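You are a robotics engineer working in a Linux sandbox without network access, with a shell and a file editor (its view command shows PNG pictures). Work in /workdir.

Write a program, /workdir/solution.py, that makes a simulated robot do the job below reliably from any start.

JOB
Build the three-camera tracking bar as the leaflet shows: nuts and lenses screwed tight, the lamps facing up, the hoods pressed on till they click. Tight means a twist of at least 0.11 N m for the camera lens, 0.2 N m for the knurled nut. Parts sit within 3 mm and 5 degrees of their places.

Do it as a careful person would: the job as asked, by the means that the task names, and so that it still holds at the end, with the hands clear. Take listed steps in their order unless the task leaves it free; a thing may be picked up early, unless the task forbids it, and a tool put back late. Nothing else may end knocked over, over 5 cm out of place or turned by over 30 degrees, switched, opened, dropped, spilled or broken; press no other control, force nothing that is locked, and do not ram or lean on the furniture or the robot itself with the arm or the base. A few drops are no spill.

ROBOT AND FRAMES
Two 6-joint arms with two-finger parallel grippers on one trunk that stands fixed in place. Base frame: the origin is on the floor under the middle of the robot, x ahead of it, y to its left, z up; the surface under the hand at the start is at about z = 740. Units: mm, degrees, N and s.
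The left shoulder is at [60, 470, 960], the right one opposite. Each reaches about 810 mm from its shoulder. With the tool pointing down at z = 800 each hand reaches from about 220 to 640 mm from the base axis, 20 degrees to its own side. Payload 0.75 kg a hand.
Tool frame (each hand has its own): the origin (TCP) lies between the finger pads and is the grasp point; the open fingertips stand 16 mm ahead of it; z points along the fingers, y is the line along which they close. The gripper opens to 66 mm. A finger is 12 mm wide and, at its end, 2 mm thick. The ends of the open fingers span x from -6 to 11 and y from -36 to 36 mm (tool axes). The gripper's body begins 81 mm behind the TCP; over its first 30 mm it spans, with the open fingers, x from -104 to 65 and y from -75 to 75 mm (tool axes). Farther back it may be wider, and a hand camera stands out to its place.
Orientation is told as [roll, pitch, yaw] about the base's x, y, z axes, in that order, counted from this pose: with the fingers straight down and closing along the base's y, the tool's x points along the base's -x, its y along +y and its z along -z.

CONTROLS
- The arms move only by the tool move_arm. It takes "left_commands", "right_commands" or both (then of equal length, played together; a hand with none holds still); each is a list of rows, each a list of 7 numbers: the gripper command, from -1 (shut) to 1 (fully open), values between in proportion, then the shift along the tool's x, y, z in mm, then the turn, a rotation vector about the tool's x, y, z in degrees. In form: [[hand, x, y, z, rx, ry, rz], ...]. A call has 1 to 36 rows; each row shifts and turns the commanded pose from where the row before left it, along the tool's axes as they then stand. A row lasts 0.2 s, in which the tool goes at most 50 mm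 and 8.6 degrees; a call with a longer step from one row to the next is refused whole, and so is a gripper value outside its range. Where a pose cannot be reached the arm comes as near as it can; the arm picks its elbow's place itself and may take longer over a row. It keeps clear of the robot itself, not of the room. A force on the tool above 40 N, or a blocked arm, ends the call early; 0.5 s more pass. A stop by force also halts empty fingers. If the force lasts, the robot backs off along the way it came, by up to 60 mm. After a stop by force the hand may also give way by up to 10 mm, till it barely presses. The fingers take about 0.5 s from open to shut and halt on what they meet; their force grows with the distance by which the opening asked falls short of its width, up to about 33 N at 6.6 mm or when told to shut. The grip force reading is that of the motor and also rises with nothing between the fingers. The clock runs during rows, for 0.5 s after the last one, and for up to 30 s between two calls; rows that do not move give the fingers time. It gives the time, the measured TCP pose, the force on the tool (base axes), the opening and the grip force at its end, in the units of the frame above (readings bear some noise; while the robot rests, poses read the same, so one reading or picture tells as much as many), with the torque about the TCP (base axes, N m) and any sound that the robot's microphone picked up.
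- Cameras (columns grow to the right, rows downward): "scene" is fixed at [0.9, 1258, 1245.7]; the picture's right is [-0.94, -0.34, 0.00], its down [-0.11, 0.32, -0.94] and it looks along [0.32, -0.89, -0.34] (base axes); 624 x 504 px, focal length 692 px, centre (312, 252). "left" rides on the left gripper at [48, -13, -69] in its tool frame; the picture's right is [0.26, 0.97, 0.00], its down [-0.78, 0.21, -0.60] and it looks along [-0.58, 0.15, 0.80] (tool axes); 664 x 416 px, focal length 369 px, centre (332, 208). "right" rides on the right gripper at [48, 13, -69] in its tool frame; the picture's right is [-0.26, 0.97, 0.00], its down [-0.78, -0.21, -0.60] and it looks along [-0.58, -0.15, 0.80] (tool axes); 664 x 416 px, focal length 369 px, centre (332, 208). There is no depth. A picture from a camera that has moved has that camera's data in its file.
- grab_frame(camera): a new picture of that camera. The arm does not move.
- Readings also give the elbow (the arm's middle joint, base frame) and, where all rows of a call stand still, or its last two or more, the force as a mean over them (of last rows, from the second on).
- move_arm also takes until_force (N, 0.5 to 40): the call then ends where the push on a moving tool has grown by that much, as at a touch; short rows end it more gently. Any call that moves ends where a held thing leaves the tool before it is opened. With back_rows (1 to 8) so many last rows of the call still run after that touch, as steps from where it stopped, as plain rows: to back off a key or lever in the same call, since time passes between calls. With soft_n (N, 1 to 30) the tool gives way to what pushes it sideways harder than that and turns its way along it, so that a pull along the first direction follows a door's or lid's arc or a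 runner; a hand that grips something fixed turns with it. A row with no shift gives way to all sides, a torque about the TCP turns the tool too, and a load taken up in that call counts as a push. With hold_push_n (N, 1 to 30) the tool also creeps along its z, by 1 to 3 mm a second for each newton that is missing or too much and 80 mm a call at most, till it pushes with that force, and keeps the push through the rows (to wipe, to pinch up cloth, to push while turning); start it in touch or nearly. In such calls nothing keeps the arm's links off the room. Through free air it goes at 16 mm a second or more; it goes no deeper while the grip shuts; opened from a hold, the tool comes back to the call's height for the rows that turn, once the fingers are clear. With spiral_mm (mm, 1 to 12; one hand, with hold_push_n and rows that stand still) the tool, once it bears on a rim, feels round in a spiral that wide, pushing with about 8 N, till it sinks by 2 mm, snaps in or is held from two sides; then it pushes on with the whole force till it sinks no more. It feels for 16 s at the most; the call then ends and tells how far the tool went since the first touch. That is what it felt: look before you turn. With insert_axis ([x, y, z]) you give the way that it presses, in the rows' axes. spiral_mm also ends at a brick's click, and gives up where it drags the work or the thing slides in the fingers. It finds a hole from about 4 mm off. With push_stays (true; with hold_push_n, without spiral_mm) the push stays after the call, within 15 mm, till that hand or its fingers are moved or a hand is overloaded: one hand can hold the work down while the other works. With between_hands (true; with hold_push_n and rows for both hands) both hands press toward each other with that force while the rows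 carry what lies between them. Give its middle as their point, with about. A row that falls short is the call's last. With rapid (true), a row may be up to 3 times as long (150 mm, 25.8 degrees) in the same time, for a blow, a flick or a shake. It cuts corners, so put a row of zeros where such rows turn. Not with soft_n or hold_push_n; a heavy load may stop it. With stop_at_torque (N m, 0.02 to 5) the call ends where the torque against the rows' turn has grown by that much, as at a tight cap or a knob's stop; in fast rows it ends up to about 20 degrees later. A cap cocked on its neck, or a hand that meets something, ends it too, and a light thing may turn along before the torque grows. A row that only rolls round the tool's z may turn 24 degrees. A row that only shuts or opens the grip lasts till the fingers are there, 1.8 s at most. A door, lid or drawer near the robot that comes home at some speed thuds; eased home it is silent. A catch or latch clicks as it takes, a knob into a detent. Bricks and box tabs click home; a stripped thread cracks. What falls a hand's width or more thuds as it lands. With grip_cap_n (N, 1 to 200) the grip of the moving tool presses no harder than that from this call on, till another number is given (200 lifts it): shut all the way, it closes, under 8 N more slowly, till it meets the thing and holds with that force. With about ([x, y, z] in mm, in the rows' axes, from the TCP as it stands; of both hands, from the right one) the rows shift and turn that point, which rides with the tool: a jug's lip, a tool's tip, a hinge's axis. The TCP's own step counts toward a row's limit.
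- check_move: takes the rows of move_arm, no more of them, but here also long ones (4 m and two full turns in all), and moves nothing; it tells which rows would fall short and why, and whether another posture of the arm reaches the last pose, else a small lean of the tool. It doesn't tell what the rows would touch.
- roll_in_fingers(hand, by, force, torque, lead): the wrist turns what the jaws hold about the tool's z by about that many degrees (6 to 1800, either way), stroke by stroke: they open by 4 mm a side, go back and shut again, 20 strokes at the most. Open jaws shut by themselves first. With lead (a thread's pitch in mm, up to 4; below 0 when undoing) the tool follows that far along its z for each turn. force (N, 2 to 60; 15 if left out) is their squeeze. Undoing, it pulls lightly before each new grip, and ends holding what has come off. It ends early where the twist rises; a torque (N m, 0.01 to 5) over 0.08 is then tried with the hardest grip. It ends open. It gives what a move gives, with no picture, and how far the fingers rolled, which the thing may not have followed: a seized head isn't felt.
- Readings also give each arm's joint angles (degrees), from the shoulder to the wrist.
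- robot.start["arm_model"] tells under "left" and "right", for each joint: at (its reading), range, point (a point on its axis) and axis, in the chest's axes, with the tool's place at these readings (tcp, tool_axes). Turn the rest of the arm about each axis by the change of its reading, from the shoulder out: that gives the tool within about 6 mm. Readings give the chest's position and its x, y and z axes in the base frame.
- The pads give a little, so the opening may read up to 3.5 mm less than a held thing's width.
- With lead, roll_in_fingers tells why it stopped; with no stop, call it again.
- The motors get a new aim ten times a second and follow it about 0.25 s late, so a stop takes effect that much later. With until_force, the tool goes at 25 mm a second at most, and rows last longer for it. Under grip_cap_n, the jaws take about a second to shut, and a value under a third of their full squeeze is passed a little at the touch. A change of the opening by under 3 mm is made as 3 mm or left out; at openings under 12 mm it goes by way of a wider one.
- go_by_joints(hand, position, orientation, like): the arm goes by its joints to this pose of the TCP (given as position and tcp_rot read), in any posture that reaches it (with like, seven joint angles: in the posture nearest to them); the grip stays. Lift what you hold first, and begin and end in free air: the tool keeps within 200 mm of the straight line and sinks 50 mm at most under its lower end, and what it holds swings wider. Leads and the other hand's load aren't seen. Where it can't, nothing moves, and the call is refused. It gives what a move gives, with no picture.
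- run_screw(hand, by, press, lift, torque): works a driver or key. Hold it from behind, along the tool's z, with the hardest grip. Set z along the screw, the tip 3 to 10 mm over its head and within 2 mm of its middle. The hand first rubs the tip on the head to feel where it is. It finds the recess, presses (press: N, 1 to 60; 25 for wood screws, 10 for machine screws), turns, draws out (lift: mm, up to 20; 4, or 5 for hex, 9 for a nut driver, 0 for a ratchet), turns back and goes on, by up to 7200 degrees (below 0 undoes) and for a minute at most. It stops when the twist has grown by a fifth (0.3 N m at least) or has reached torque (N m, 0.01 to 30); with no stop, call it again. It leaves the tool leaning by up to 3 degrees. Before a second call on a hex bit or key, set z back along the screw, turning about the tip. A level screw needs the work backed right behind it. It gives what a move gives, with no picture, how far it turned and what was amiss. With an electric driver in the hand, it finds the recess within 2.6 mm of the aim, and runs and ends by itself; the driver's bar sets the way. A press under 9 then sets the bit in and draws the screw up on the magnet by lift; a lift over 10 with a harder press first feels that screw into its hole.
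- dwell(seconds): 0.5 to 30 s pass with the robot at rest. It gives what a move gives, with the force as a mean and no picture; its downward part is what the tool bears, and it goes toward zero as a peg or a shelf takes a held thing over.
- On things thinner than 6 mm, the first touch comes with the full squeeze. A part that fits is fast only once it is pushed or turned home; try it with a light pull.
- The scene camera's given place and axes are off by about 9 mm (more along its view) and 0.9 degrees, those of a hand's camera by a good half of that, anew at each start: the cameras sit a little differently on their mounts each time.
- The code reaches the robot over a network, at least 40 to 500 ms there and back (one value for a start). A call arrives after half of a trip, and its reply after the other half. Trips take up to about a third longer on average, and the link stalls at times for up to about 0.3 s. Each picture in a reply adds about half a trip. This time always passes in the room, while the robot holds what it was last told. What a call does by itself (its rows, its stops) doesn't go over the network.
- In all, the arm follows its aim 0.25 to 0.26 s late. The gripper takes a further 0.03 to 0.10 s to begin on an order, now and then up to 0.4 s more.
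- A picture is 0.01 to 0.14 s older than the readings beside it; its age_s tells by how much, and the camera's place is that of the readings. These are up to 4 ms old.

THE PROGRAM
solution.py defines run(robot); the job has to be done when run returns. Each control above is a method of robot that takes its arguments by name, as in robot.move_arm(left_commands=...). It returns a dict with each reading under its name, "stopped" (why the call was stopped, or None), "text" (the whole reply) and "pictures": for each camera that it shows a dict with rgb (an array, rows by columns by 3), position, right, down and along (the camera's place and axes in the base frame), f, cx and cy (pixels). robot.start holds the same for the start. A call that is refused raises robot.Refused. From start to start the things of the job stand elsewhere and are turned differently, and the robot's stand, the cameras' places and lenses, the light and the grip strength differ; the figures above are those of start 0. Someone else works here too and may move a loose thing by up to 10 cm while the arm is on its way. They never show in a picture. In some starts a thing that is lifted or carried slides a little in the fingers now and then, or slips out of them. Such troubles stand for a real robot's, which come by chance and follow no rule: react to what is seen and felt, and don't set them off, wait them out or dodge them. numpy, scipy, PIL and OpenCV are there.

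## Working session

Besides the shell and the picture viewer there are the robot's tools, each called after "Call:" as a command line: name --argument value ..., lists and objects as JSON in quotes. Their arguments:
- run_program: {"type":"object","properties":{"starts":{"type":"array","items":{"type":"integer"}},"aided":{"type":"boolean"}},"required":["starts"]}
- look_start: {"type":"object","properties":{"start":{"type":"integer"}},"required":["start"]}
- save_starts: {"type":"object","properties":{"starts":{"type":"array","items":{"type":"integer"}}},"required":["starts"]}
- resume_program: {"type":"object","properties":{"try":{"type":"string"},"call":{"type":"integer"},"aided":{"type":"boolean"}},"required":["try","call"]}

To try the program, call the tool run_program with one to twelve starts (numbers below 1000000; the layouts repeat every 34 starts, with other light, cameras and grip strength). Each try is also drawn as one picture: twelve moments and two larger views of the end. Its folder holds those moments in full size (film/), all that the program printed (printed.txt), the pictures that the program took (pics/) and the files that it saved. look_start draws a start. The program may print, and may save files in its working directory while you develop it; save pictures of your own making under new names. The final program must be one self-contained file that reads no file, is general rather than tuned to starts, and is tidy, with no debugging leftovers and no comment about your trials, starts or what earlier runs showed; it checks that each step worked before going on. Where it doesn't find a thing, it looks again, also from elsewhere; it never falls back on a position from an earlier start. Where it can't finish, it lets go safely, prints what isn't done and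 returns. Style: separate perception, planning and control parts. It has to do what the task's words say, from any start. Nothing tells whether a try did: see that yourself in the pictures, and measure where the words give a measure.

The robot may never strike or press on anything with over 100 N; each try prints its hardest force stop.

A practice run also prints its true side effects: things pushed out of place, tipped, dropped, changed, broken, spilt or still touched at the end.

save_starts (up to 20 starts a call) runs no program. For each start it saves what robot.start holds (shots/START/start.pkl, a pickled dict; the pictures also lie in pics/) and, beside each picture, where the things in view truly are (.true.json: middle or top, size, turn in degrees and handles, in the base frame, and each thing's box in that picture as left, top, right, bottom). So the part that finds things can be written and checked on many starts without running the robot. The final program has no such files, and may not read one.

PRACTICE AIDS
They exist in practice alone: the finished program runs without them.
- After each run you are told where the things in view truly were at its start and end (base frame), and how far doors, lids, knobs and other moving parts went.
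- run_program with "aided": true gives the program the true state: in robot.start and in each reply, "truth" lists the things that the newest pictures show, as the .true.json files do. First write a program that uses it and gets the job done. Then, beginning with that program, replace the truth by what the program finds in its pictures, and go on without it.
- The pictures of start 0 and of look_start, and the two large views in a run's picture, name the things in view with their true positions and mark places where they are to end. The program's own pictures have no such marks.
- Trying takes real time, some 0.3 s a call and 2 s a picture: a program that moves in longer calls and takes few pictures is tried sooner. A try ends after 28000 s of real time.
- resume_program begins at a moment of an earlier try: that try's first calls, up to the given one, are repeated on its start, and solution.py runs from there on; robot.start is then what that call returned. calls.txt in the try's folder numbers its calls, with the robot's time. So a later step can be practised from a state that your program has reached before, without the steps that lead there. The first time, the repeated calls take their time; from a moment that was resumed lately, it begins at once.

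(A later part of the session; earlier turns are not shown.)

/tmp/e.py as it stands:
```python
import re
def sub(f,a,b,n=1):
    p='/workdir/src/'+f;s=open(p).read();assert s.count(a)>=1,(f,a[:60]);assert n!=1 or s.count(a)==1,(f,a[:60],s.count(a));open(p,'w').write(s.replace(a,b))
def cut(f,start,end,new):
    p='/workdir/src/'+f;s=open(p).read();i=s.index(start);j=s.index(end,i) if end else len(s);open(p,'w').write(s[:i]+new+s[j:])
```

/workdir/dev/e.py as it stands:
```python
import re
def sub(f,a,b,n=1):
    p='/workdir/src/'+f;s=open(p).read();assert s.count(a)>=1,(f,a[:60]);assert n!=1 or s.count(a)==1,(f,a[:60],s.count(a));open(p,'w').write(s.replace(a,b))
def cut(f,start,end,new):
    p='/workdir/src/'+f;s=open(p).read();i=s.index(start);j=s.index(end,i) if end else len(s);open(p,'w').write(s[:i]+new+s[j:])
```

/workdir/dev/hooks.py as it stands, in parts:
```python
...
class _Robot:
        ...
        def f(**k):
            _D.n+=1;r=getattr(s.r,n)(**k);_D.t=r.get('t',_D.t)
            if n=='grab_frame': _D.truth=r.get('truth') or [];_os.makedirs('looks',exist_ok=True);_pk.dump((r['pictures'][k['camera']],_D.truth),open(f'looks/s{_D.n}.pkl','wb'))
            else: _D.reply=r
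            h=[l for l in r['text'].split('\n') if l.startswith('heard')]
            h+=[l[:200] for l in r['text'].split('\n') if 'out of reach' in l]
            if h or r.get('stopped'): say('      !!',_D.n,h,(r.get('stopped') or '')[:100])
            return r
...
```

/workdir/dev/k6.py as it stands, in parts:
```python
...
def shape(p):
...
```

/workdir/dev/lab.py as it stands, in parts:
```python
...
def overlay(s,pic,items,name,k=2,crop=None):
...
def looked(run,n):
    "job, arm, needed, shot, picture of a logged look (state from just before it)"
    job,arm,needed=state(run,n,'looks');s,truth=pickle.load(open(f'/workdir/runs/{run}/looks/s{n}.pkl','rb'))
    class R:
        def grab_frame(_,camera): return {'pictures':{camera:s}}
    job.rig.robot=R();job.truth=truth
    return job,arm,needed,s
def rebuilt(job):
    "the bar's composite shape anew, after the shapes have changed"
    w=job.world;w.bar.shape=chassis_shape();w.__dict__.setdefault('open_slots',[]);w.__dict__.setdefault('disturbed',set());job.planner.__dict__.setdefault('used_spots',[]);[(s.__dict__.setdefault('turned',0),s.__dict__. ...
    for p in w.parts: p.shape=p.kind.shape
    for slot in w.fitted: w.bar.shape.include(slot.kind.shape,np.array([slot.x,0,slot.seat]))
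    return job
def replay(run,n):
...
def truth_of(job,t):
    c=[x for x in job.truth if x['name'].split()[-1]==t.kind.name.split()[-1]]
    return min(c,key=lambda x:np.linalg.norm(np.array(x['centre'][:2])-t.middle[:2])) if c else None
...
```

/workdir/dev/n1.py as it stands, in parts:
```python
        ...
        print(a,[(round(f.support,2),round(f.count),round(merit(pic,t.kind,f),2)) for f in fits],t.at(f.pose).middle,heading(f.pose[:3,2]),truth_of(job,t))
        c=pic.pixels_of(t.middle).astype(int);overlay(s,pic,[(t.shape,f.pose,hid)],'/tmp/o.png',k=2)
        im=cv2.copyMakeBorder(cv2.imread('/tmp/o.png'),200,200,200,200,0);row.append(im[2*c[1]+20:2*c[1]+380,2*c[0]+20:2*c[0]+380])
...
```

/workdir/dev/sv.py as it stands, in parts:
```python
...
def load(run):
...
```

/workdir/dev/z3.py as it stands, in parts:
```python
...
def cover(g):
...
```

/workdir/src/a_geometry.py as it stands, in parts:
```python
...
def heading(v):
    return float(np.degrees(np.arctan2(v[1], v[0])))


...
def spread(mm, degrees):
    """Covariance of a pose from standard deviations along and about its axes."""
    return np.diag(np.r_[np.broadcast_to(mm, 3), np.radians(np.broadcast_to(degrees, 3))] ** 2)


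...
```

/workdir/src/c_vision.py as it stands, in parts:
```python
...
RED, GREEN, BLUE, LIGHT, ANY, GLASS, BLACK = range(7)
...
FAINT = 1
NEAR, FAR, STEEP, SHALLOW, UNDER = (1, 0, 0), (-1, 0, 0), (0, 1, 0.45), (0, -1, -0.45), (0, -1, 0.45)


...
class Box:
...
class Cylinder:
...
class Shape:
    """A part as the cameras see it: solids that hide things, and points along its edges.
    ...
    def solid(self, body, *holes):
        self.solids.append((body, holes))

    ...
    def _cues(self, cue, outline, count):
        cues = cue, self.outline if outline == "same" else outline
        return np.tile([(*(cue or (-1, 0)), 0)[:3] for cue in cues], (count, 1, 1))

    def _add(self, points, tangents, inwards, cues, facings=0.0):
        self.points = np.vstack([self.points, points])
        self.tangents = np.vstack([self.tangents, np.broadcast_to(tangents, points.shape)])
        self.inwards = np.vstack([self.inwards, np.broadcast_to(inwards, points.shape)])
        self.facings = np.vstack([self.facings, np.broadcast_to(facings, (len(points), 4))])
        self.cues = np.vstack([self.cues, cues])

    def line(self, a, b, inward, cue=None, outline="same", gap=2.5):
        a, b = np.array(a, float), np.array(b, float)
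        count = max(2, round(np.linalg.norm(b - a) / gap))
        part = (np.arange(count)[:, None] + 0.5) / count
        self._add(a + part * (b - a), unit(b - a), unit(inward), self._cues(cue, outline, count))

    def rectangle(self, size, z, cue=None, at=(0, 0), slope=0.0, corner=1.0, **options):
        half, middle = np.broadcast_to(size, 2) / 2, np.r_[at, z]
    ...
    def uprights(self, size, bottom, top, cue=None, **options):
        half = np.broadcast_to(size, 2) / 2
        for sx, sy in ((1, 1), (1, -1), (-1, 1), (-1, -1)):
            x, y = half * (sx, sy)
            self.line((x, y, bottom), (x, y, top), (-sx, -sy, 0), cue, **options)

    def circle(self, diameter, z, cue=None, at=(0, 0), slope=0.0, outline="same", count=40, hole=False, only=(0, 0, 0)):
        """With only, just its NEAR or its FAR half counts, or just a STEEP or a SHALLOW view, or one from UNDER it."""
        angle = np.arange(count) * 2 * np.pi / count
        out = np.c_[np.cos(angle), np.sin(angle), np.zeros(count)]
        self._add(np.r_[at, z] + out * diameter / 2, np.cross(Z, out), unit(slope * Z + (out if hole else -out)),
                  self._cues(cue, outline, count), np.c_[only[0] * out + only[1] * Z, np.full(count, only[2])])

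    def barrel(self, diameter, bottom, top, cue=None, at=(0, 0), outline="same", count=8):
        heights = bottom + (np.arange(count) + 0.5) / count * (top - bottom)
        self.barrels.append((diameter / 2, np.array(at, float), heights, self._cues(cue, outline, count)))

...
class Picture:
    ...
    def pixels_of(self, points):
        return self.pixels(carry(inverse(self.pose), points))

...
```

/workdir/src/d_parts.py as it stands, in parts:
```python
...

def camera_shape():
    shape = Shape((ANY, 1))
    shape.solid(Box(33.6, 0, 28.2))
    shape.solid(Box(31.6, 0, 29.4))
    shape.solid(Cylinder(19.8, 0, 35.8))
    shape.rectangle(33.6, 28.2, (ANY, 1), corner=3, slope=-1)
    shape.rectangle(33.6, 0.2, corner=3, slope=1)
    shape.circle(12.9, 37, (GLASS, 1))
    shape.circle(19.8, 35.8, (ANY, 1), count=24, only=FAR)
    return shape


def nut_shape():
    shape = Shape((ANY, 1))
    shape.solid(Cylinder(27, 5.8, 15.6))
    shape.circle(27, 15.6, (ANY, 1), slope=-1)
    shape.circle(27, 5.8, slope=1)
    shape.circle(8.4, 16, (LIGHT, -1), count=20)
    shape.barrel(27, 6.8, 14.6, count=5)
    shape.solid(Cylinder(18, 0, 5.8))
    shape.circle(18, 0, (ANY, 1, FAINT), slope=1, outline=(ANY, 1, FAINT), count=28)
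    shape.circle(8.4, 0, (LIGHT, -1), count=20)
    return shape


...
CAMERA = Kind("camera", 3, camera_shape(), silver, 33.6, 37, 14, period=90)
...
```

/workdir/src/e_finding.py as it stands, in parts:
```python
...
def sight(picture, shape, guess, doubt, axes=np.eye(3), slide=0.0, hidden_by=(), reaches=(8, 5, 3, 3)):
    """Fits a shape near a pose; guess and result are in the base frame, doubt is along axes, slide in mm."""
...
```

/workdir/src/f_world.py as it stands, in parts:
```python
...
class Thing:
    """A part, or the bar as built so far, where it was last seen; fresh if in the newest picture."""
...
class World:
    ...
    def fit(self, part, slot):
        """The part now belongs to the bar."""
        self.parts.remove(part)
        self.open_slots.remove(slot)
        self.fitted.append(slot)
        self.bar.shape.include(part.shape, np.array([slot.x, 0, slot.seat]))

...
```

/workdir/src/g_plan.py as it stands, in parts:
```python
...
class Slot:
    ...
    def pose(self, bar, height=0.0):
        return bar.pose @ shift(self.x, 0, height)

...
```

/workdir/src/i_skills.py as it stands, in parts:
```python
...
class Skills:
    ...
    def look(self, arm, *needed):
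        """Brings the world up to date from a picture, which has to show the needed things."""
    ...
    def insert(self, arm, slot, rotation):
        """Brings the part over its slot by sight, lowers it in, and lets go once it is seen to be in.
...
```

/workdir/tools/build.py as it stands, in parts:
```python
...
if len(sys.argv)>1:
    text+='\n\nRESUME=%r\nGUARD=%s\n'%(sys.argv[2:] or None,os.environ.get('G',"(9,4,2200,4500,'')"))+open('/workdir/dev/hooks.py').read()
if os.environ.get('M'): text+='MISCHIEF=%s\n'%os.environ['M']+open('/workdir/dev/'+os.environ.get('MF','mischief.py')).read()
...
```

```bash
cd /workdir
grep -n "SETBACK\|MOVE\|DROP\|LANDED\|gone\|+ new" runs/038_start149/out.txt | cut -c1-220 | tail -62
```

```text
1:    + new chassis s0.00 [437.6  58.2 747.3] y87.1 t0.0 |T [445.0, 57.0, 770.0] y-93.0 t0
2:    + new camera s0.00 [533.2 370.8 759. ] y64.3 t0.0 |T [542.0, 371.0, 758.0] y-117.0 t0
3:    + new nut s0.00 [452.3 345.  747.8] y0.4 t0.0 |T [460.0, 344.0, 748.0] y-64.0 t0
4:    + new cover s0.00 [585.6  77.2 754.9] y83.3 t0.1 |T [591.0, 77.0, 758.0] y-97.0 t0
5:    + new lens s0.00 [530.9 446.9 753.5] y38.5 t90.0 |T [538.0, 447.0, 754.0] y38.0 t90
6:    + new hood s0.00 [335.4 -61.1 758.2] y1.4 t0.1 |T [342.0, -63.0, 758.0] y-17.0 t0
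7:    + new hood s0.00 [ 394.5 -242.1  757.4] y0.4 t0.1 |T [402.0, -242.0, 758.0] y-96.0 t0
8:    + new ring s0.00 [ 436.8 -355.3  745.2] y0.7 t0.0 |T [445.0, -355.0, 745.0] y73.0 t0
9:    + new nut s0.00 [ 353.4 -162.8  747.9] y8.3 t0.0 |T [362.0, -163.0, 748.0] y171.0 t0
10:    + new ring s0.00 [ 542.6 -266.6  745.1] y2.8 t0.0 |T [550.0, -268.0, 745.0] y-3.0 t0
11:    + new camera s0.00 [308.2 173.7 759.1] y37.8 t0.1 |T [311.0, 174.0, 758.0] y126.0 t0
15:    + new hood s0.00 [ 666.2 -380.8  757.5] y-0.5 t0.1 |T [669.0, -384.0, 758.0] y-29.0 t0
18:    + new lens s0.00 [489.9 506.8 753.4] y142.5 t90.0 |T [496.0, 509.0, 754.0] y143.0 t90
19:    + new camera s0.00 [424.1 440.5 756.6] y-2.5 t0.2 |T [431.0, 442.0, 758.0] y178.0 t0
22:    + new ring s0.00 [ 342.2 -321.9  745. ] y-5.1 t0.0 |T [347.0, -325.0, 745.0] y33.0 t0
27:    + new lens s0.00 [333.4 310.3 753.8] y-60.6 t90.0 |T [340.0, 312.0, 754.0] y-61.0 t90
30:  MOVE left chassis [439.4  58.  748.2] lean 0 twist 0.0 yaw -3 -> drag [437.   40.  748.2] yaw -0
37:  MOVE left camera [308.2 173.7 759.1] lean 0 twist 0 yaw -52 -> down [323.2  40.  758.5] yaw -60
46:  MOVE right camera [321.1  42.4 759.2] lean 10 twist 0 yaw 30 -> ('slot', -160.0) [ 438.6 -116.9  769.3] yaw 0
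65:  MOVE left camera [424.1 440.5 756.6] lean 0 twist 0 yaw -3 -> ('slot', 160.0) [439.1 202.4 771.1] yaw -0
71:  SETBACK <run_path>.Setback: stopped in row 24 (left hand): the held thing left the tool; the commanded pose is now the measured one
73:    + new camera s0.00 [445.6 197.8 763. ] y2.1 t14.4 |T [443.0, 202.0, 773.0] y180.0 t17
76:  MOVE left camera [534.  368.9 759.5] lean 0 twist 0 yaw -26 -> ('slot', 160.0) [439.1 202.4 771.1] yaw -0
86:  SETBACK <run_path>.Setback: the camera is not seen where it should be
92:  MOVE left camera [525.7 373.9 758.1] lean 0 twist 0 yaw 60 -> ('slot', 160.0) [429.8 202.4 770.1] yaw 1
97:    - gone chassis lost
99:  SETBACK <run_path>.Setback: the chassis is not seen where it should be
101:    + new chassis s0.00 [423.2  44.  747.9] y93.9 t0.2 |T [430.0, 44.0, 770.0] y-86.0 t0
108:  MOVE left camera [522.2 374.  758.4] lean 0 twist 0 yaw -119 -> ('slot', 160.0) [412.3 203.5 770.4] yaw 4
127:  MOVE right hood [337.3 -62.5 758.2] lean 0 twist 0 yaw 60 -> down [ 533.2 -360.   757.4] yaw 20
136:  MOVE right nut [ 355.3 -161.2  748.7] lean 0 twist 0 yaw 45 -> down [ 398.2 -420.   748. ] yaw 0
145:  MOVE left chassis [426.   43.8 748.1] lean 0 twist 0.0 yaw 4 -> drag [391.1  41.5 748.7] yaw 7
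150:    - gone camera(stale) s0.00 [445.6 197.8 763. ] y2.1 t14.4 |T [380.0, 203.0, 769.0] y10.0 t0
153:    + new camera s0.00 [435.6 320.7 752.3] y-101.6 t92.5 |T [439.0, 316.0, 757.0] y167.0 t90
156:  MOVE left chassis [402.5  45.3 747.5] lean 0 twist 0.0 yaw 10 -> drag [407.   40.  747.5] yaw 0
163:  MOVE left camera [435.6 320.7 752.3] lean 0 twist 0 yaw -102 -> down [383.2 400.  756.8] yaw -20
172:  MOVE left camera [384.9 399.8 756.7] lean -30 twist 0 yaw -19 -> down [383.2 400.  762.2] yaw -60
174:  SETBACK <run_path>.Setback: the camera lies otherwise than planned for
176:  MOVE left camera [377.  402.4 757.4] lean 0 twist 0 yaw -19 -> down [383.2 400.  756.8] yaw -40
178:  SETBACK <run_path>.Setback: the camera lies otherwise than planned for
180:  MOVE left camera [383.6 400.1 758.5] lean -20 twist 0 yaw -19 -> down [383.2 400.  763.9] yaw -60
182:  SETBACK <run_path>.Setback: the camera lies otherwise than planned for
184:  MOVE left camera [384.6 404.4 756. ] lean 45 twist 0 yaw -110 -> down [383.2 400.  760.2] yaw -260
186:  SETBACK <run_path>.Setback: the camera lies otherwise than planned for
188:  MOVE left camera [388.  402.3 759.2] lean -30 twist 0 yaw 66 -> down [383.2 400.  760.6] yaw -260
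190:  SETBACK <run_path>.Setback: the camera lies otherwise than planned for
192:  MOVE left camera [385.6 403.  761.5] lean 45 twist 0 yaw -112 -> down [383.2 400.  759. ] yaw -260
194:  SETBACK <run_path>.Setback: the camera lies otherwise than planned for
196:  MOVE left camera [387.  403.7 759.8] lean -20 twist 0 yaw 69 -> down [383.2 400.  760.9] yaw -20
198:  SETBACK <run_path>.Setback: the camera lies otherwise than planned for
200:  MOVE left camera [384.7 401.9 759.3] lean 45 twist 0 yaw -110 -> down [383.2 400.  758.4] yaw -260
202:  SETBACK <run_path>.Setback: the camera lies otherwise than planned for
204:  MOVE left camera [389.3 409.  756.1] lean -40 twist 0 yaw -20 -> down [383.2 400.  757.6] yaw -60
213:  MOVE left camera [388.5 398.6 755.2] lean -30 twist 0 yaw -60 -> down [413.2 440.  762.2] yaw 40
215:  SETBACK <run_path>.Setback: the camera lies otherwise than planned for
```

```bash
cd /workdir && tail -42 runs/038_start150/out.txt | grep -v "^  File\|^    [a-z~^]*[~^]" | cut -c1-220 | head -24
```

```text
    taken open 26.5 off [-0.7  1.3 -0.9] F [ 3.9 -5.7 -0.2]
    look 115 l lens s1.00 [508.4 398.2 778.9] y-39.9 t14.2 |T [508.0, 396.0, 775.0] y141.0 t16
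      press 3 [432.2  25.6   8.3] -> [431.9  24.8   8.2] F [-6.4  0.9 12.7]
    - gone camera(stale) s0.00 [570.1 320.1 760.1] y69.9 t0.1 |T [573.0, 317.0, 758.0] y160.0 t0
    + new camera s0.00 [589.5 308.9 761.3] y73.8 t0.1 |T [573.0, 317.0, 758.0] y160.0 t0
    look 121 l 
== call 121 t 311 real 405 step camera x3 missing []
  MOVE right chassis [555.2 -33.6 747.2] lean 10 twist 0.0 yaw 2 -> drag [437.   40.  747.2] yaw 0
    look 124 r chassis s0.94 [556.3 -34.3 747.6] y92.1 t0.2 |T [556.0, -36.0, 770.0] y-88.0 t0
      settle 2 calls [ 0.1 -0.2  0.5]
      sink True [-160.3   -1.1   31.2] F [-10.7  -6.4   1.8]
    taken open 40.5 off [-0.4  0.  -0.4] F [-9.7 -5.5  2.4]
    - gone chassis lost
    look 137 r 
Traceback (most recent call last):
```

```bash
cd /workdir && sed -n '65,175p' runs/038_start149/out.txt | cut -c1-200
```

```text
  MOVE left camera [424.1 440.5 756.6] lean 0 twist 0 yaw -3 -> ('slot', 160.0) [439.1 202.4 771.1] yaw -0
    look 89 l camera s0.92 [425.6 441.3 758.3] y-2.0 t0.1 |T [431.0, 442.0, 758.0] y178.0 t0
      settle 1 calls [-0.4  0.4 -1.4]
      sink True [399.1  10.6  27.2] F [0.2 0.5 1.6]
    taken open 33.0 off [0.6 0.5 1.5] F [2.5 1.5 3.9]
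      !! 94 [] stopped in row 24 (left hand): the held thing left the tool; the commanded pose is now the measured 
  SETBACK <run_path>.Setback: stopped in row 24 (left hand): the held thing left the tool; the commanded pose is now the measured one
== call 94 t 228 real 300 step camera x2 missing ['camera']
    + new camera s0.00 [445.6 197.8 763. ] y2.1 t14.4 |T [443.0, 202.0, 773.0] y180.0 t17
    look 96 l 
== call 96 t 232 real 309 step camera x2 missing []
  MOVE left camera [534.  368.9 759.5] lean 0 twist 0 yaw -26 -> ('slot', 160.0) [439.1 202.4 771.1] yaw -0
    look 98 l camera s0.95 [536.5 370.8 758.7] y63.2 t0.3 |T [542.0, 371.0, 758.0] y-117.0 t0
      settle 0 calls [ 0.7 -0.4 -2.3]
      sink True [ 326.6 -101.1   26.8] F [ 1.1 -1.   2.5]
    taken open 33.0 off [-0.6 -0.   2.6] F [ 0.3 -0.3  3.6]
    look 103 l chassis s0.77 [437.6  41.7 747.7] y90.2 t0.2 |T [443.0, 42.0, 770.0] y-90.0 t0 ; camera s0.99 [442.9 200.9 811.8] y90.0 t1.3 |T [443.0, 201.0, 773.0] y-180.0 t17
         rel [159.2  -6.2  53. ] tilt 1.5 yaw -0.15 T [159.   -0.5] 11.0 held [ 4.3 -0.2 28.8] open 33.0
      settle 5 calls [-0.1  1.3  1.1]
    look 109 l chassis s0.75 [432.9  42.4 748.2] y91.1 t0.0 |T [439.0, 43.0, 770.0] y-89.0 t0 ; camera(stale) s0.00 [437.  203.  786.7] y90.4 t0.5 |T [435.0, 202.0, 773.0] y-178.0 t17
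         rel [160.6  -7.   27.6] tilt 0.6 yaw -0.67 T [159.    0.9] 10.0 held [ 4.3 -0.2 28.8] open 32.2
  SETBACK <run_path>.Setback: the camera is not seen where it should be
== call 110 t 270 real 363 step camera x2 missing []
    look 112 l camera(stale) s0.00 [495.8 374.9 747.9] y63.0 t7.9 |T [513.0, 367.0, 765.0] y-122.0 t46
      press 3 [326.7 -97.2 -12.5] -> [326.9 -98.  -12.8] F [ 0.3 -0.2 17.9]
    look 118 l 
== call 118 t 287 real 388 step camera x2 missing []
  MOVE left camera [525.7 373.9 758.1] lean 0 twist 0 yaw 60 -> ('slot', 160.0) [429.8 202.4 770.1] yaw 1
    look 120 l camera s0.99 [524.4 371.1 758.1] y58.6 t0.3 |T [530.0, 374.0, 758.0] y-121.0 t0
      settle 0 calls [ 0.7 -0.3  2.2]
      sink True [ 329.5 -100.4   32.4] [ 329.6 -100.1   30.8] F [-3.  -0.1  3.1]
    taken open 33.0 off [0.2 0.4 0.8] F [-1.  -0.6  1.7]
    - gone chassis lost
    look 126 l chassis lost ; camera s1.00 [433.1 204.3 802.3] y0.9 t0.5 |T [439.0, 205.0, 802.0] y-179.0 t1
  SETBACK <run_path>.Setback: the chassis is not seen where it should be
== call 127 t 311 real 417 step camera x2 missing ['chassis']
    + new chassis s0.00 [423.2  44.  747.9] y93.9 t0.2 |T [430.0, 44.0, 770.0] y-86.0 t0
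    look 130 r 
== call 130 t 321 real 432 step camera x2 missing []
    look 133 l camera s0.98 [522.3 374.4 780.1] y60.3 t0.1 |T [528.0, 377.0, 780.0] y-120.0 t0
      press 3 [ 323.8 -121.4   -1.5] -> [ 323.3 -122.9   -1.6] F [ 9.  -1.5  7.8]
    look 139 l 
== call 139 t 343 real 460 step camera x2 missing []
  MOVE left camera [522.2 374.  758.4] lean 0 twist 0 yaw -119 -> ('slot', 160.0) [412.3 203.5 770.4] yaw 4
    look 141 l camera s0.80 [525.4 375.2 757.9] y62.0 t0.1 |T [528.0, 377.0, 758.0] y-119.0 t0
      settle 4 calls [-0.5 -0.1 -2.2]
      sink True [ 320.5 -117.3   27.2] F [-3.7  1.4  2.3]
    taken open 33.0 off [-0.   0.5  2. ] F [ 2.6 -0.9  3.9]
    look 150 l chassis s0.85 [423.7  43.9 748.3] y94.0 t0.1 |T [430.0, 44.0, 770.0] y-86.0 t0 ; camera s1.00 [416.7 205.1 802.8] y-176.5 t0.6 |T [423.0, 206.0, 802.0] y4.0 t1
         rel [161.4  -4.2  43.6] tilt 0.8 yaw -0.49 T [162.1  -4.3] 44.0 held [ 4.6 -0.3 28.3] open 33.0
      settle 3 calls [-0.   0.   0.3]
    look 154 l chassis s0.89 [423.5  44.  748.4] y93.8 t0.2 |T [430.0, 44.0, 770.0] y-86.0 t0 ; camera s0.99 [412.7 203.6 786.1] y-175.9 t0.0 |T [418.0, 204.0, 786.0] y4.0 t0
         rel [160.    0.2  27. ] tilt 0.2 yaw 0.28 T [160.4   1.3] 27.0 held [ 4.6 -0.3 28.3] open 33.0
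      sink True [160.    0.2  27. ] [159.7   0.4  24. ] [159.5   0.3  21.4] [159.8   0.1  17.8] [159.7   0.1  15.1] F [-0.2 -2.   2.6]
      sink True [159.7   0.1  15.1] [159.6   0.2  10.8] F [-0.2  0.   4.1]
      press 4 [159.6   0.2  10.8] -> [159.5   0.1  10.6] F [ 3.7 -3.1 12.5]
    look 161 l chassis s0.85 [423.6  43.7 747.5] y93.8 t0.3 |T [430.0, 44.0, 770.0] y-86.0 t0 ; camera s0.97 [412.9 203.3 769.6] y-175.9 t0.3 |T [418.0, 204.0, 770.0] y4.0 t0
         rel [160.    0.1  10.6] tilt 0.5 yaw 0.28 T [160.4   1.3] 11.0 held [ 4.4 -0.2 28.4] open 33.0
    look 165 l chassis s0.85 [423.4  44.  748.4] y93.9 t0.2 |T [430.0, 44.0, 770.0] y-86.0 t0 ; camera s0.99 [412.1 203.3 770.9] y-175.9 t0.1 |T [419.0, 204.0, 769.0] y4.0 t0
         rel [159.7   0.3  11.8] tilt 0.4 yaw 0.21 T [160.4   0. ] 11.0
== call 165 t 398 real 530 step camera x2 missing []
== call 165 t 398 real 530 step camera x1 missing []
  MOVE right hood [337.3 -62.5 758.2] lean 0 twist 0 yaw 60 -> down [ 533.2 -360.   757.4] yaw 20
    look 168 r hood s0.00 [336.7 -63.2 758.1] y1.4 t0.1 |T [342.0, -63.0, 758.0] y-17.0 t0
      settle 3 calls [-0.   0.7  0.5]
      sink True [-97.5  93.1  32.6] F [ 5.1  9.5 -4. ]
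    taken open 53.0 off [-0.3  0.1 -0.8] F [ 3.6  3.9 -0.3]
    look 176 r hood s0.92 [ 529.2 -357.   777.3] y-39.2 t1.4 |T [534.0, -358.0, 777.0] y-59.0 t1
      press 3 [-409.2  -81.5    1.4] -> [-409.1  -82.1    1.2] F [ 0.2 -0.8  8.1]
    look 182 r 
== call 182 t 442 real 585 step camera x1 missing []
  MOVE right nut [ 355.3 -161.2  748.7] lean 0 twist 0 yaw 45 -> down [ 398.2 -420.   748. ] yaw 0
    look 184 r nut s0.00 [ 356.8 -162.4  748.3] y8.3 t0.1 |T [362.0, -163.0, 748.0] y171.0 t0
      settle 2 calls [ 0.7  0.5 -1.5]
      sink True [-198.6   79.    22.5] [-198.9   80.2   19.9] F [-2.  -2.   1.8]
    taken open 25.8 off [0.6 0.8 1.9] F [0.  0.5 3.3]
    look 192 r nut(stale) s0.00 [ 397.2 -418.1  774. ] y-37.0 t0.7 |T [404.0, -418.0, 774.0] y126.0 t1
      press 3 [-461.3   59.5   -0.3] -> [-461.4   59.3   -0.5] F [ 1.2 -0.1  9.6]
    look 198 r 
== call 198 t 481 real 634 step camera x1 missing []
  MOVE left chassis [426.   43.8 748.1] lean 0 twist 0.0 yaw 4 -> drag [391.1  41.5 748.7] yaw 7
    look 201 l chassis s0.93 [423.7  44.  747.6] y93.9 t0.1 |T [430.0, 44.0, 770.0] y-86.0 t0
      settle 1 calls [-0.8  0.4 -0.1]
      sink True [160.5  -2.8  29.3] F [-0.2  0.2  2.4]
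    taken open 40.5 off [ 1.  -0.   0.1] F [1.6 0.5 3.3]
    - gone camera(stale) s0.00 [445.6 197.8 763. ] y2.1 t14.4 |T [380.0, 203.0, 769.0] y10.0 t0
    look 210 l 
== call 210 t 508 real 670 step camera x1 missing ['camera']
    + new camera s0.00 [435.6 320.7 752.3] y-101.6 t92.5 |T [439.0, 316.0, 757.0] y167.0 t90
    look 212 l 
== call 212 t 514 real 678 step camera x1 missing []
  MOVE left chassis [402.5  45.3 747.5] lean 0 twist 0.0 yaw 10 -> drag [407.   40.  747.5] yaw 0
    look 214 l chassis s0.92 [402.2  45.4 747.5] y100.0 t0.1 |T [408.0, 46.0, 770.0] y-80.0 t0
      settle 0 calls [ 1.   0.6 -0.2]
      sink True [160.5  -4.6  29.1] F [ 0.7 -1.5  4.4]
    taken open 40.5 off [-1.2  0.1  0.3] F [ 0.3 -1.4  4.5]
    look 225 l 
== call 225 t 543 real 719 step camera x1 missing []
  MOVE left camera [435.6 320.7 752.3] lean 0 twist 0 yaw -102 -> down [383.2 400.  756.8] yaw -20
    look 227 l camera s0.95 [436.2 313.2 753.4] y-102.0 t90.0 |T [439.0, 316.0, 757.0] y167.0 t90
      settle 4 calls [-0.2  0.7 -1.5]
      sink True [264.6 -32.7  18.9] F [-2.6 -0.6 -3.8]
    taken open 33.0 off [0.8 1.7 1. ] F [ 1.7 -2.1  0.4]
    look 236 l camera s0.91 [382.  400.2 787.7] y-20.0 t90.5 |T [386.0, 401.0, 788.0] y-110.0 t89
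      press 3 [365.2  29.2  16.4] -> [365.   28.6  16.3] F [ 1.7 -0.1  7.7]
    look 242 l 
== call 242 t 584 real 766 step camera x1 missing []
  MOVE left camera [384.9 399.8 756.7] lean -30 twist 0 yaw -19 -> down [383.2 400.  762.2] yaw -60
    look 244 l camera s1.00 [377.  402.4 757.4] y160.7 t90.0 |T [389.0, 400.0, 757.0] y-109.0 t90
  SETBACK <run_path>.Setback: the camera lies otherwise than planned for
== call 244 t 589 real 772 step camera x1 missing []
```

```bash
cd /workdir && sed -n '172,220p' runs/038_start149/out.txt | grep "look\|MOVE" | cut -c1-170; python - <<'EOF'
import cv2,numpy as np,glob,pickle
fs=[244,246,248,250,252,254]
ims=[]
for n in fs:
    s,t=pickle.load(open(f'/workdir/runs/038_start149/looks/s{n}.pkl','rb'))
    d=cv2.imread(f'/workdir/runs/038_start149/d{n:04d}.jpg')
    ims.append(cv2.resize(d[60:330,200:520],None,fx=1.6,fy=1.6,interpolation=cv2.INTER_CUBIC))
cv2.imwrite('/workdir/view/m.png',np.vstack([np.hstack(ims[:3]),np.hstack(ims[3:])]))
EOF
```

```text
  MOVE left camera [384.9 399.8 756.7] lean -30 twist 0 yaw -19 -> down [383.2 400.  762.2] yaw -60
    look 244 l camera s1.00 [377.  402.4 757.4] y160.7 t90.0 |T [389.0, 400.0, 757.0] y-109.0 t90
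  MOVE left camera [377.  402.4 757.4] lean 0 twist 0 yaw -19 -> down [383.2 400.  756.8] yaw -40
    look 246 l camera s0.95 [383.6 400.1 758.5] y-19.1 t90.0 |T [389.0, 400.0, 757.0] y-109.0 t90
  MOVE left camera [383.6 400.1 758.5] lean -20 twist 0 yaw -19 -> down [383.2 400.  763.9] yaw -60
    look 248 l camera s0.85 [384.6 404.4 756. ] y-110.2 t163.3 |T [389.0, 400.0, 757.0] y-109.0 t90
  MOVE left camera [384.6 404.4 756. ] lean 45 twist 0 yaw -110 -> down [383.2 400.  760.2] yaw -260
    look 250 l camera s0.83 [388.  402.3 759.2] y65.5 t15.0 |T [389.0, 400.0, 757.0] y-109.0 t90
  MOVE left camera [388.  402.3 759.2] lean -30 twist 0 yaw 66 -> down [383.2 400.  760.6] yaw -260
    look 252 l camera s0.75 [385.6 403.  761.5] y-113.4 t166.3 |T [389.0, 400.0, 757.0] y-109.0 t90
  MOVE left camera [385.6 403.  761.5] lean 45 twist 0 yaw -112 -> down [383.2 400.  759. ] yaw -260
    look 254 l camera s0.94 [387.  403.7 759.8] y68.2 t17.0 |T [389.0, 400.0, 757.0] y-109.0 t90
  MOVE left camera [387.  403.7 759.8] lean -20 twist 0 yaw 69 -> down [383.2 400.  760.9] yaw -20
    look 256 l camera s0.76 [384.7 401.9 759.3] y-110.7 t169.5 |T [389.0, 400.0, 757.0] y-109.0 t90
  MOVE left camera [384.7 401.9 759.3] lean 45 twist 0 yaw -110 -> down [383.2 400.  758.4] yaw -260
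    look 258 l camera s0.95 [389.3 409.  756.1] y-110.1 t171.5 |T [389.0, 400.0, 757.0] y-109.0 t90
  MOVE left camera [389.3 409.  756.1] lean -40 twist 0 yaw -20 -> down [383.2 400.  757.6] yaw -60
    look 260 l camera s0.87 [381.2 400.5 751.3] y-109.4 t180.0 |T [389.0, 400.0, 757.0] y-109.0 t90
    look 265 l camera s0.90 [380.5 405.  789.8] y-59.9 t82.1 |T [382.0, 406.0, 789.0] y-150.0 t5
    look 271 l 
  MOVE left camera [388.5 398.6 755.2] lean -30 twist 0 yaw -60 -> down [413.2 440.  762.2] yaw 40
    look 273 l camera s0.90 [384.7 402.1 756.3] y30.0 t3.3 |T [389.0, 401.0, 758.0] y-150.0 t0
```

View /workdir/view/m.png

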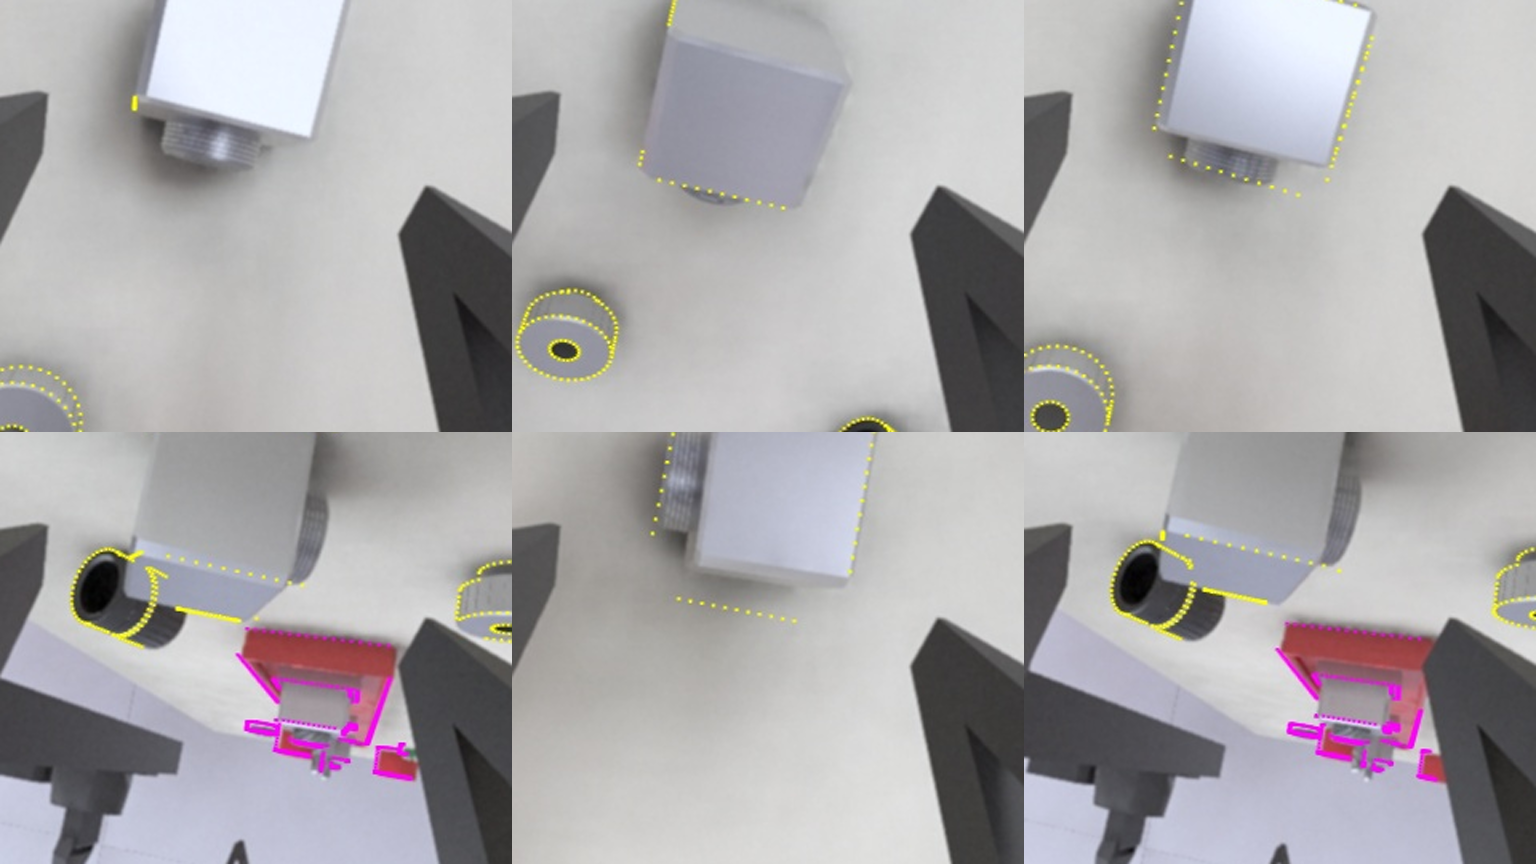

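```bash
cd /workdir && cat > /tmp/ed.py <<'EOF'
import sys;sys.path.insert(0,'/workdir/dev')
from e import *
sub('c_vision.py','''    def line(self, a, b, inward, cue=None, outline="same", gap=2.5):
''','''    def line(self, a, b, inward, cue=None, outline="same", gap=2.5, only=ALWAYS):
''')
sub('c_vision.py','''self._cues(cue, outline, count))

    def rectangle''','''self._cues(cue, outline, count), (0, 0, *only[1:]))

    def rectangle''')
sub('c_vision.py','''NEAR, FAR, STEEP, SHALLOW, UNDER = (1, 0, 0), (-1, 0, 0), (0, 1, 0.45), (0, -1, -0.45), (0, -1, 0.45)
''','''
# When an edge counts: on the near or far half of a circle, or in a view from above, from not above, or from under it.
ALWAYS, NEAR, FAR = (0, 0, 0), (1, 0, 0), (-1, 0, 0)
STEEP, SHALLOW, UNDER = (0, 1, 0.45), (0, -1, -0.45), (0, -1, 0.45)
''')
sub('c_vision.py','''hole=False, only=(0, 0, 0)):
        """With only, just its NEAR or its FAR half counts, or just a STEEP or a SHALLOW view, or one from UNDER it."""
''','''hole=False, only=ALWAYS):
''')
sub('c_vision.py','''def _add(self, points, tangents, inwards, cues, facings=0.0):''','''def _add(self, points, tangents, inwards, cues, facings):''')
sub('d_parts.py','''    shape.circle(19.8, 35.8, (ANY, 1), count=24, only=FAR)
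''','''    shape.circle(19.8, 35.8, (ANY, 1), count=24, only=FAR)
    shape.uprights(33.6, 1.5, 27.5, (ANY, 1, FAINT), only=SHALLOW)
    shape.rectangle(33.6, 0.2, (ANY, 1), corner=3, slope=1, outline=None, only=SHALLOW)
    shape.circle(19.8, 36.2, slope=-1, count=32, only=SHALLOW)
    shape.barrel(19.8, 30.5, 35.5, count=5)
''')
EOF
python /tmp/ed.py; cd dev; cat > p4.py <<'EOF'
"replay looks and show the fit of the needed small part (overlay montage)"
from lab import *
run=sys.argv[1];ims=[]
for n in map(int,sys.argv[2:]):
    j0,_,nd,_=looked(run,n);b=nd[-1] if nd else None
    job,arm,needed,s,err,fits=replay(run,n);t=needed[-1];T=truth_of(job,t);pic=arm.look()
    print(n,err,'from',b.middle,round(b.tilt),'->',t.middle,f'y{heading(t.pose[:3,2]):.0f} t{t.tilt:.0f}',t.fit and f's{t.fit.support:.2f} n{t.fit.count:.0f} share {t.fit.share:.2f}','T',T['centre'],T['tilt'],[(round(f.support,2),round(f.count)) for f in fits if np.linalg.norm(f.pose[:3,3]-t.middle)<40][:6])
    c=pic.pixels_of(t.middle).round().astype(int);x,y=np.clip(c[0]-110,0,444),np.clip(c[1]-100,0,216)
    overlay(s,pic,[(t.shape,t.pose,[])],'/tmp/o.png',crop=(x,y,x+220,y+200));ims.append(cv2.imread('/tmp/o.png'))
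ims+=[0*ims[0]]*(-len(ims)%4);cv2.imwrite('/workdir/view/m.png',np.vstack([np.hstack(ims[i:i+4]) for i in range(0,len(ims),4)]))
EOF
python p4.py 038_start149 227 244 246 248 250 252 254 256 258 260 273
```

```text
227 None from [435.6 320.7 752.3] 93 -> [436.3 313.6 752.7] y-102 t90 s0.88 n85 share 1.00 T [439.0, 316.0, 757.0] 90 [(0.53, 87), (0.88, 85), (0.55, 135), (0.49, 150)]
244 None from [384.9 399.8 756.7] 90 -> [384.9 399.7 756.9] y-19 t90 s0.76 n149 share 1.00 T [389.0, 400.0, 757.0] 90 [(0.76, 149), (0.76, 149), (0.35, 70), (0.78, 71)]
246 None from [377.  402.4 757.4] 90 -> [383.9 399.9 756.3] y-19 t90 s0.82 n70 share 1.00 T [389.0, 400.0, 757.0] 90 [(0.49, 127), (0.49, 127), (0.42, 71), (0.82, 70)]
248 None from [383.6 400.1 758.5] 90 -> [385.  399.6 756.5] y-19 t90 s0.80 n87 share 1.00 T [389.0, 400.0, 757.0] 90 [(0.8, 87), (0.8, 87), (0.56, 92), (0.57, 92)]Traceback (most recent call last):
  File "/workdir/dev/p4.py", line 7, in <module>
    print(n,err,'from',b.middle,round(b.tilt),'->',t.middle,f'y{heading(t.pose[:3,2]):.0f} t{t.tilt:.0f}',t.fit and f's{t.fit.support:.2f} n{t.fit.count:.0f} share {t.fit.share:.2f}','T',T['centre'],T['tilt'],[(round(f.support,2),round(f.count)) for f in fits if np.linalg.norm(f.pose[:3,3]-t.middle)<40][:6])
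                                                                                                          ^^^^^
AttributeError: 'Thing' object has no attribute 'fit'
```

View /workdir/view/m.png

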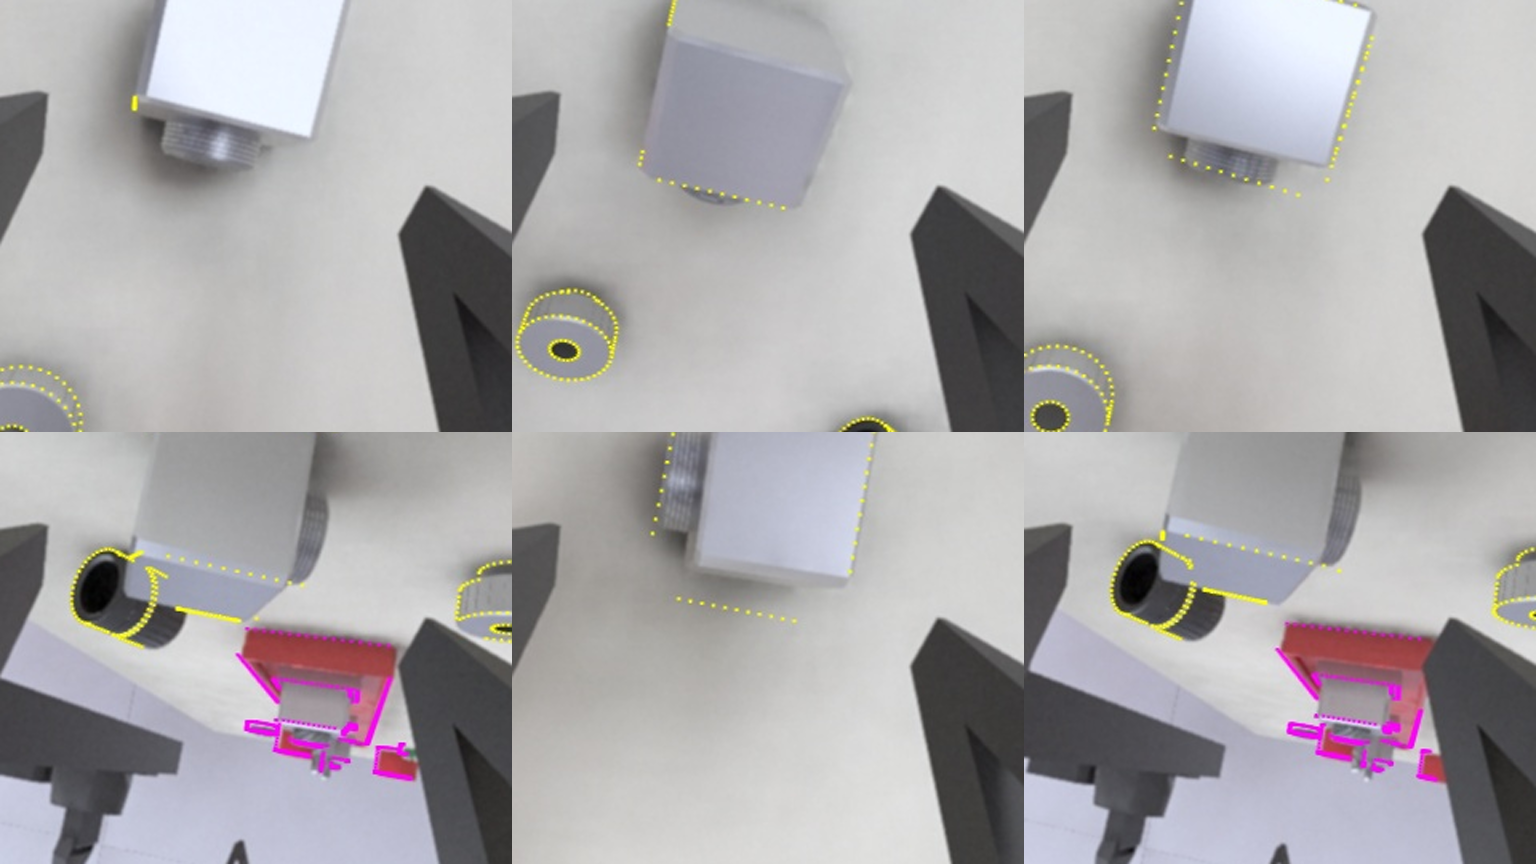

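```bash
cd /workdir/dev; cat > p5.py <<'EOF'
"model check: fit the lying camera of 038_149 from its right pose in every look"
from lab import *
run='038_start149';ims=[]
job,arm,needed,s,err,fits=replay(run,244);P=needed[-1].pose
for n in (244,246,248,250,252,254,256,258):
    job,arm,needed,s=looked(run,n);rebuilt(job);pic=arm.look()
    f=sight(pic,CAMERA.shape,P,spread((4,4,2),(.4,.4,6)),slide=6);t=Thing(CAMERA,f.pose)
    print(n,t.middle,f'y{heading(t.pose[:3,2]):.0f} t{t.tilt:.0f} s{f.support:.2f} n{f.count:.0f} share {f.share:.2f}')
    c=pic.pixels_of(t.middle).round().astype(int);x,y=np.clip(c[0]-100,0,464),np.clip(c[1]-100,0,216)
    overlay(s,pic,[(t.shape,t.pose,[])],'/tmp/o.png',crop=(x,y,x+200,y+200));ims.append(cv2.imread('/tmp/o.png'))
cv2.imwrite('/workdir/view/m.png',np.vstack([np.hstack(ims[i:i+4]) for i in range(0,len(ims),4)]))
EOF
python p5.py
```

```text
244 [384.8 399.7 756.9] y-19 t90 s0.76 n149 share 1.00
246 [385.1 399.5 755.8] y-19 t90 s0.86 n73 share 1.00
248 [385.  399.6 756.4] y-19 t90 s0.82 n87 share 1.00
250 [388.1 397.3 756.7] y-20 t90 s0.65 n105 share 1.00
252 [384.2 397.3 755.9] y-20 t90 s0.75 n168 share 1.00
254 [388.3 401.  757.7] y-20 t90 s0.70 n109 share 1.00
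256 [384.1 397.1 756.4] y-19 t90 s0.73 n130 share 1.00
258 [388.2 401.2 757.8] y-20 t90 s0.69 n105 share 1.00
```

View /workdir/view/m.png

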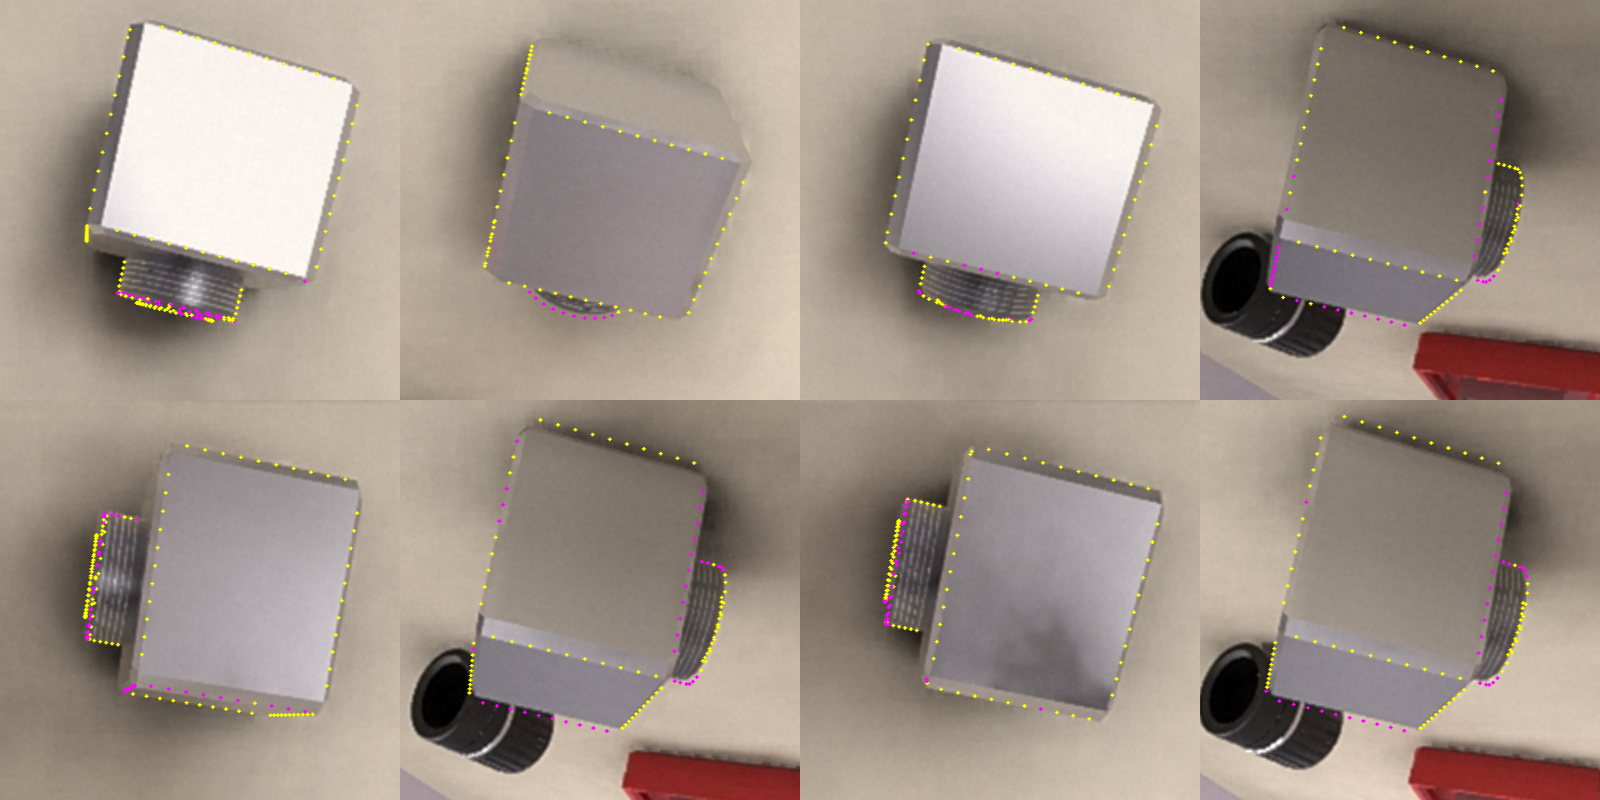

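```bash
cd /workdir && cat > /tmp/ed.py <<'EOF'
import sys;sys.path.insert(0,'/workdir/dev')
from e import *
cut('d_parts.py','def camera_shape','def nut_shape','''def camera_shape():
    shape = Shape((ANY, 1))
    for size in ((33.6, 29.4), (29.4, 33.6)):
        shape.solid(Box(size, 0, 28.2))
        shape.uprights(size, 1.5, 27.5, (ANY, 1, FAINT), only=SHALLOW)
    shape.solid(Box(31.6, 0, 29.4))
    shape.solid(Cylinder(19.8, 0, 35.8))
    shape.rectangle(33.6, 28.2, (ANY, 1), corner=3, slope=-1)
    shape.rectangle(33.6, 0.2, corner=3, slope=1)
    shape.rectangle(33.6, 0.2, (ANY, 1), corner=3, slope=1, outline=None, only=SHALLOW)
    shape.circle(12.9, 37, (GLASS, 1), only=STEEP)
    shape.circle(19.8, 35.8, (ANY, 1), count=24, only=FAR)
    shape.circle(18.4, 36.6, slope=-1, count=24, only=SHALLOW)
    shape.barrel(19.8, 30.5, 35.5, count=5)
    return shape


''')
EOF
python /tmp/ed.py; cd dev; python p5.py
```

```text
244 [384.7 399.6 756.4] y-19 t90 s0.83 n114 share 1.00
246 [384.5 399.8 757.7] y-19 t90 s0.86 n84 share 1.00
248 [384.9 399.5 755.4] y-19 t90 s0.92 n77 share 1.00
250 [388.7 401.7 757.6] y-20 t90 s0.69 n109 share 1.00
252 [384.7 397.5 759.1] y-19 t90 s0.82 n141 share 1.00
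254 [388.5 401.3 757.5] y-20 t90 s0.65 n111 share 1.00
256 [384.9 396.9 758.9] y-20 t90 s0.81 n102 share 1.00
258 [388.3 401.3 757.6] y-20 t90 s0.77 n109 share 1.00
```

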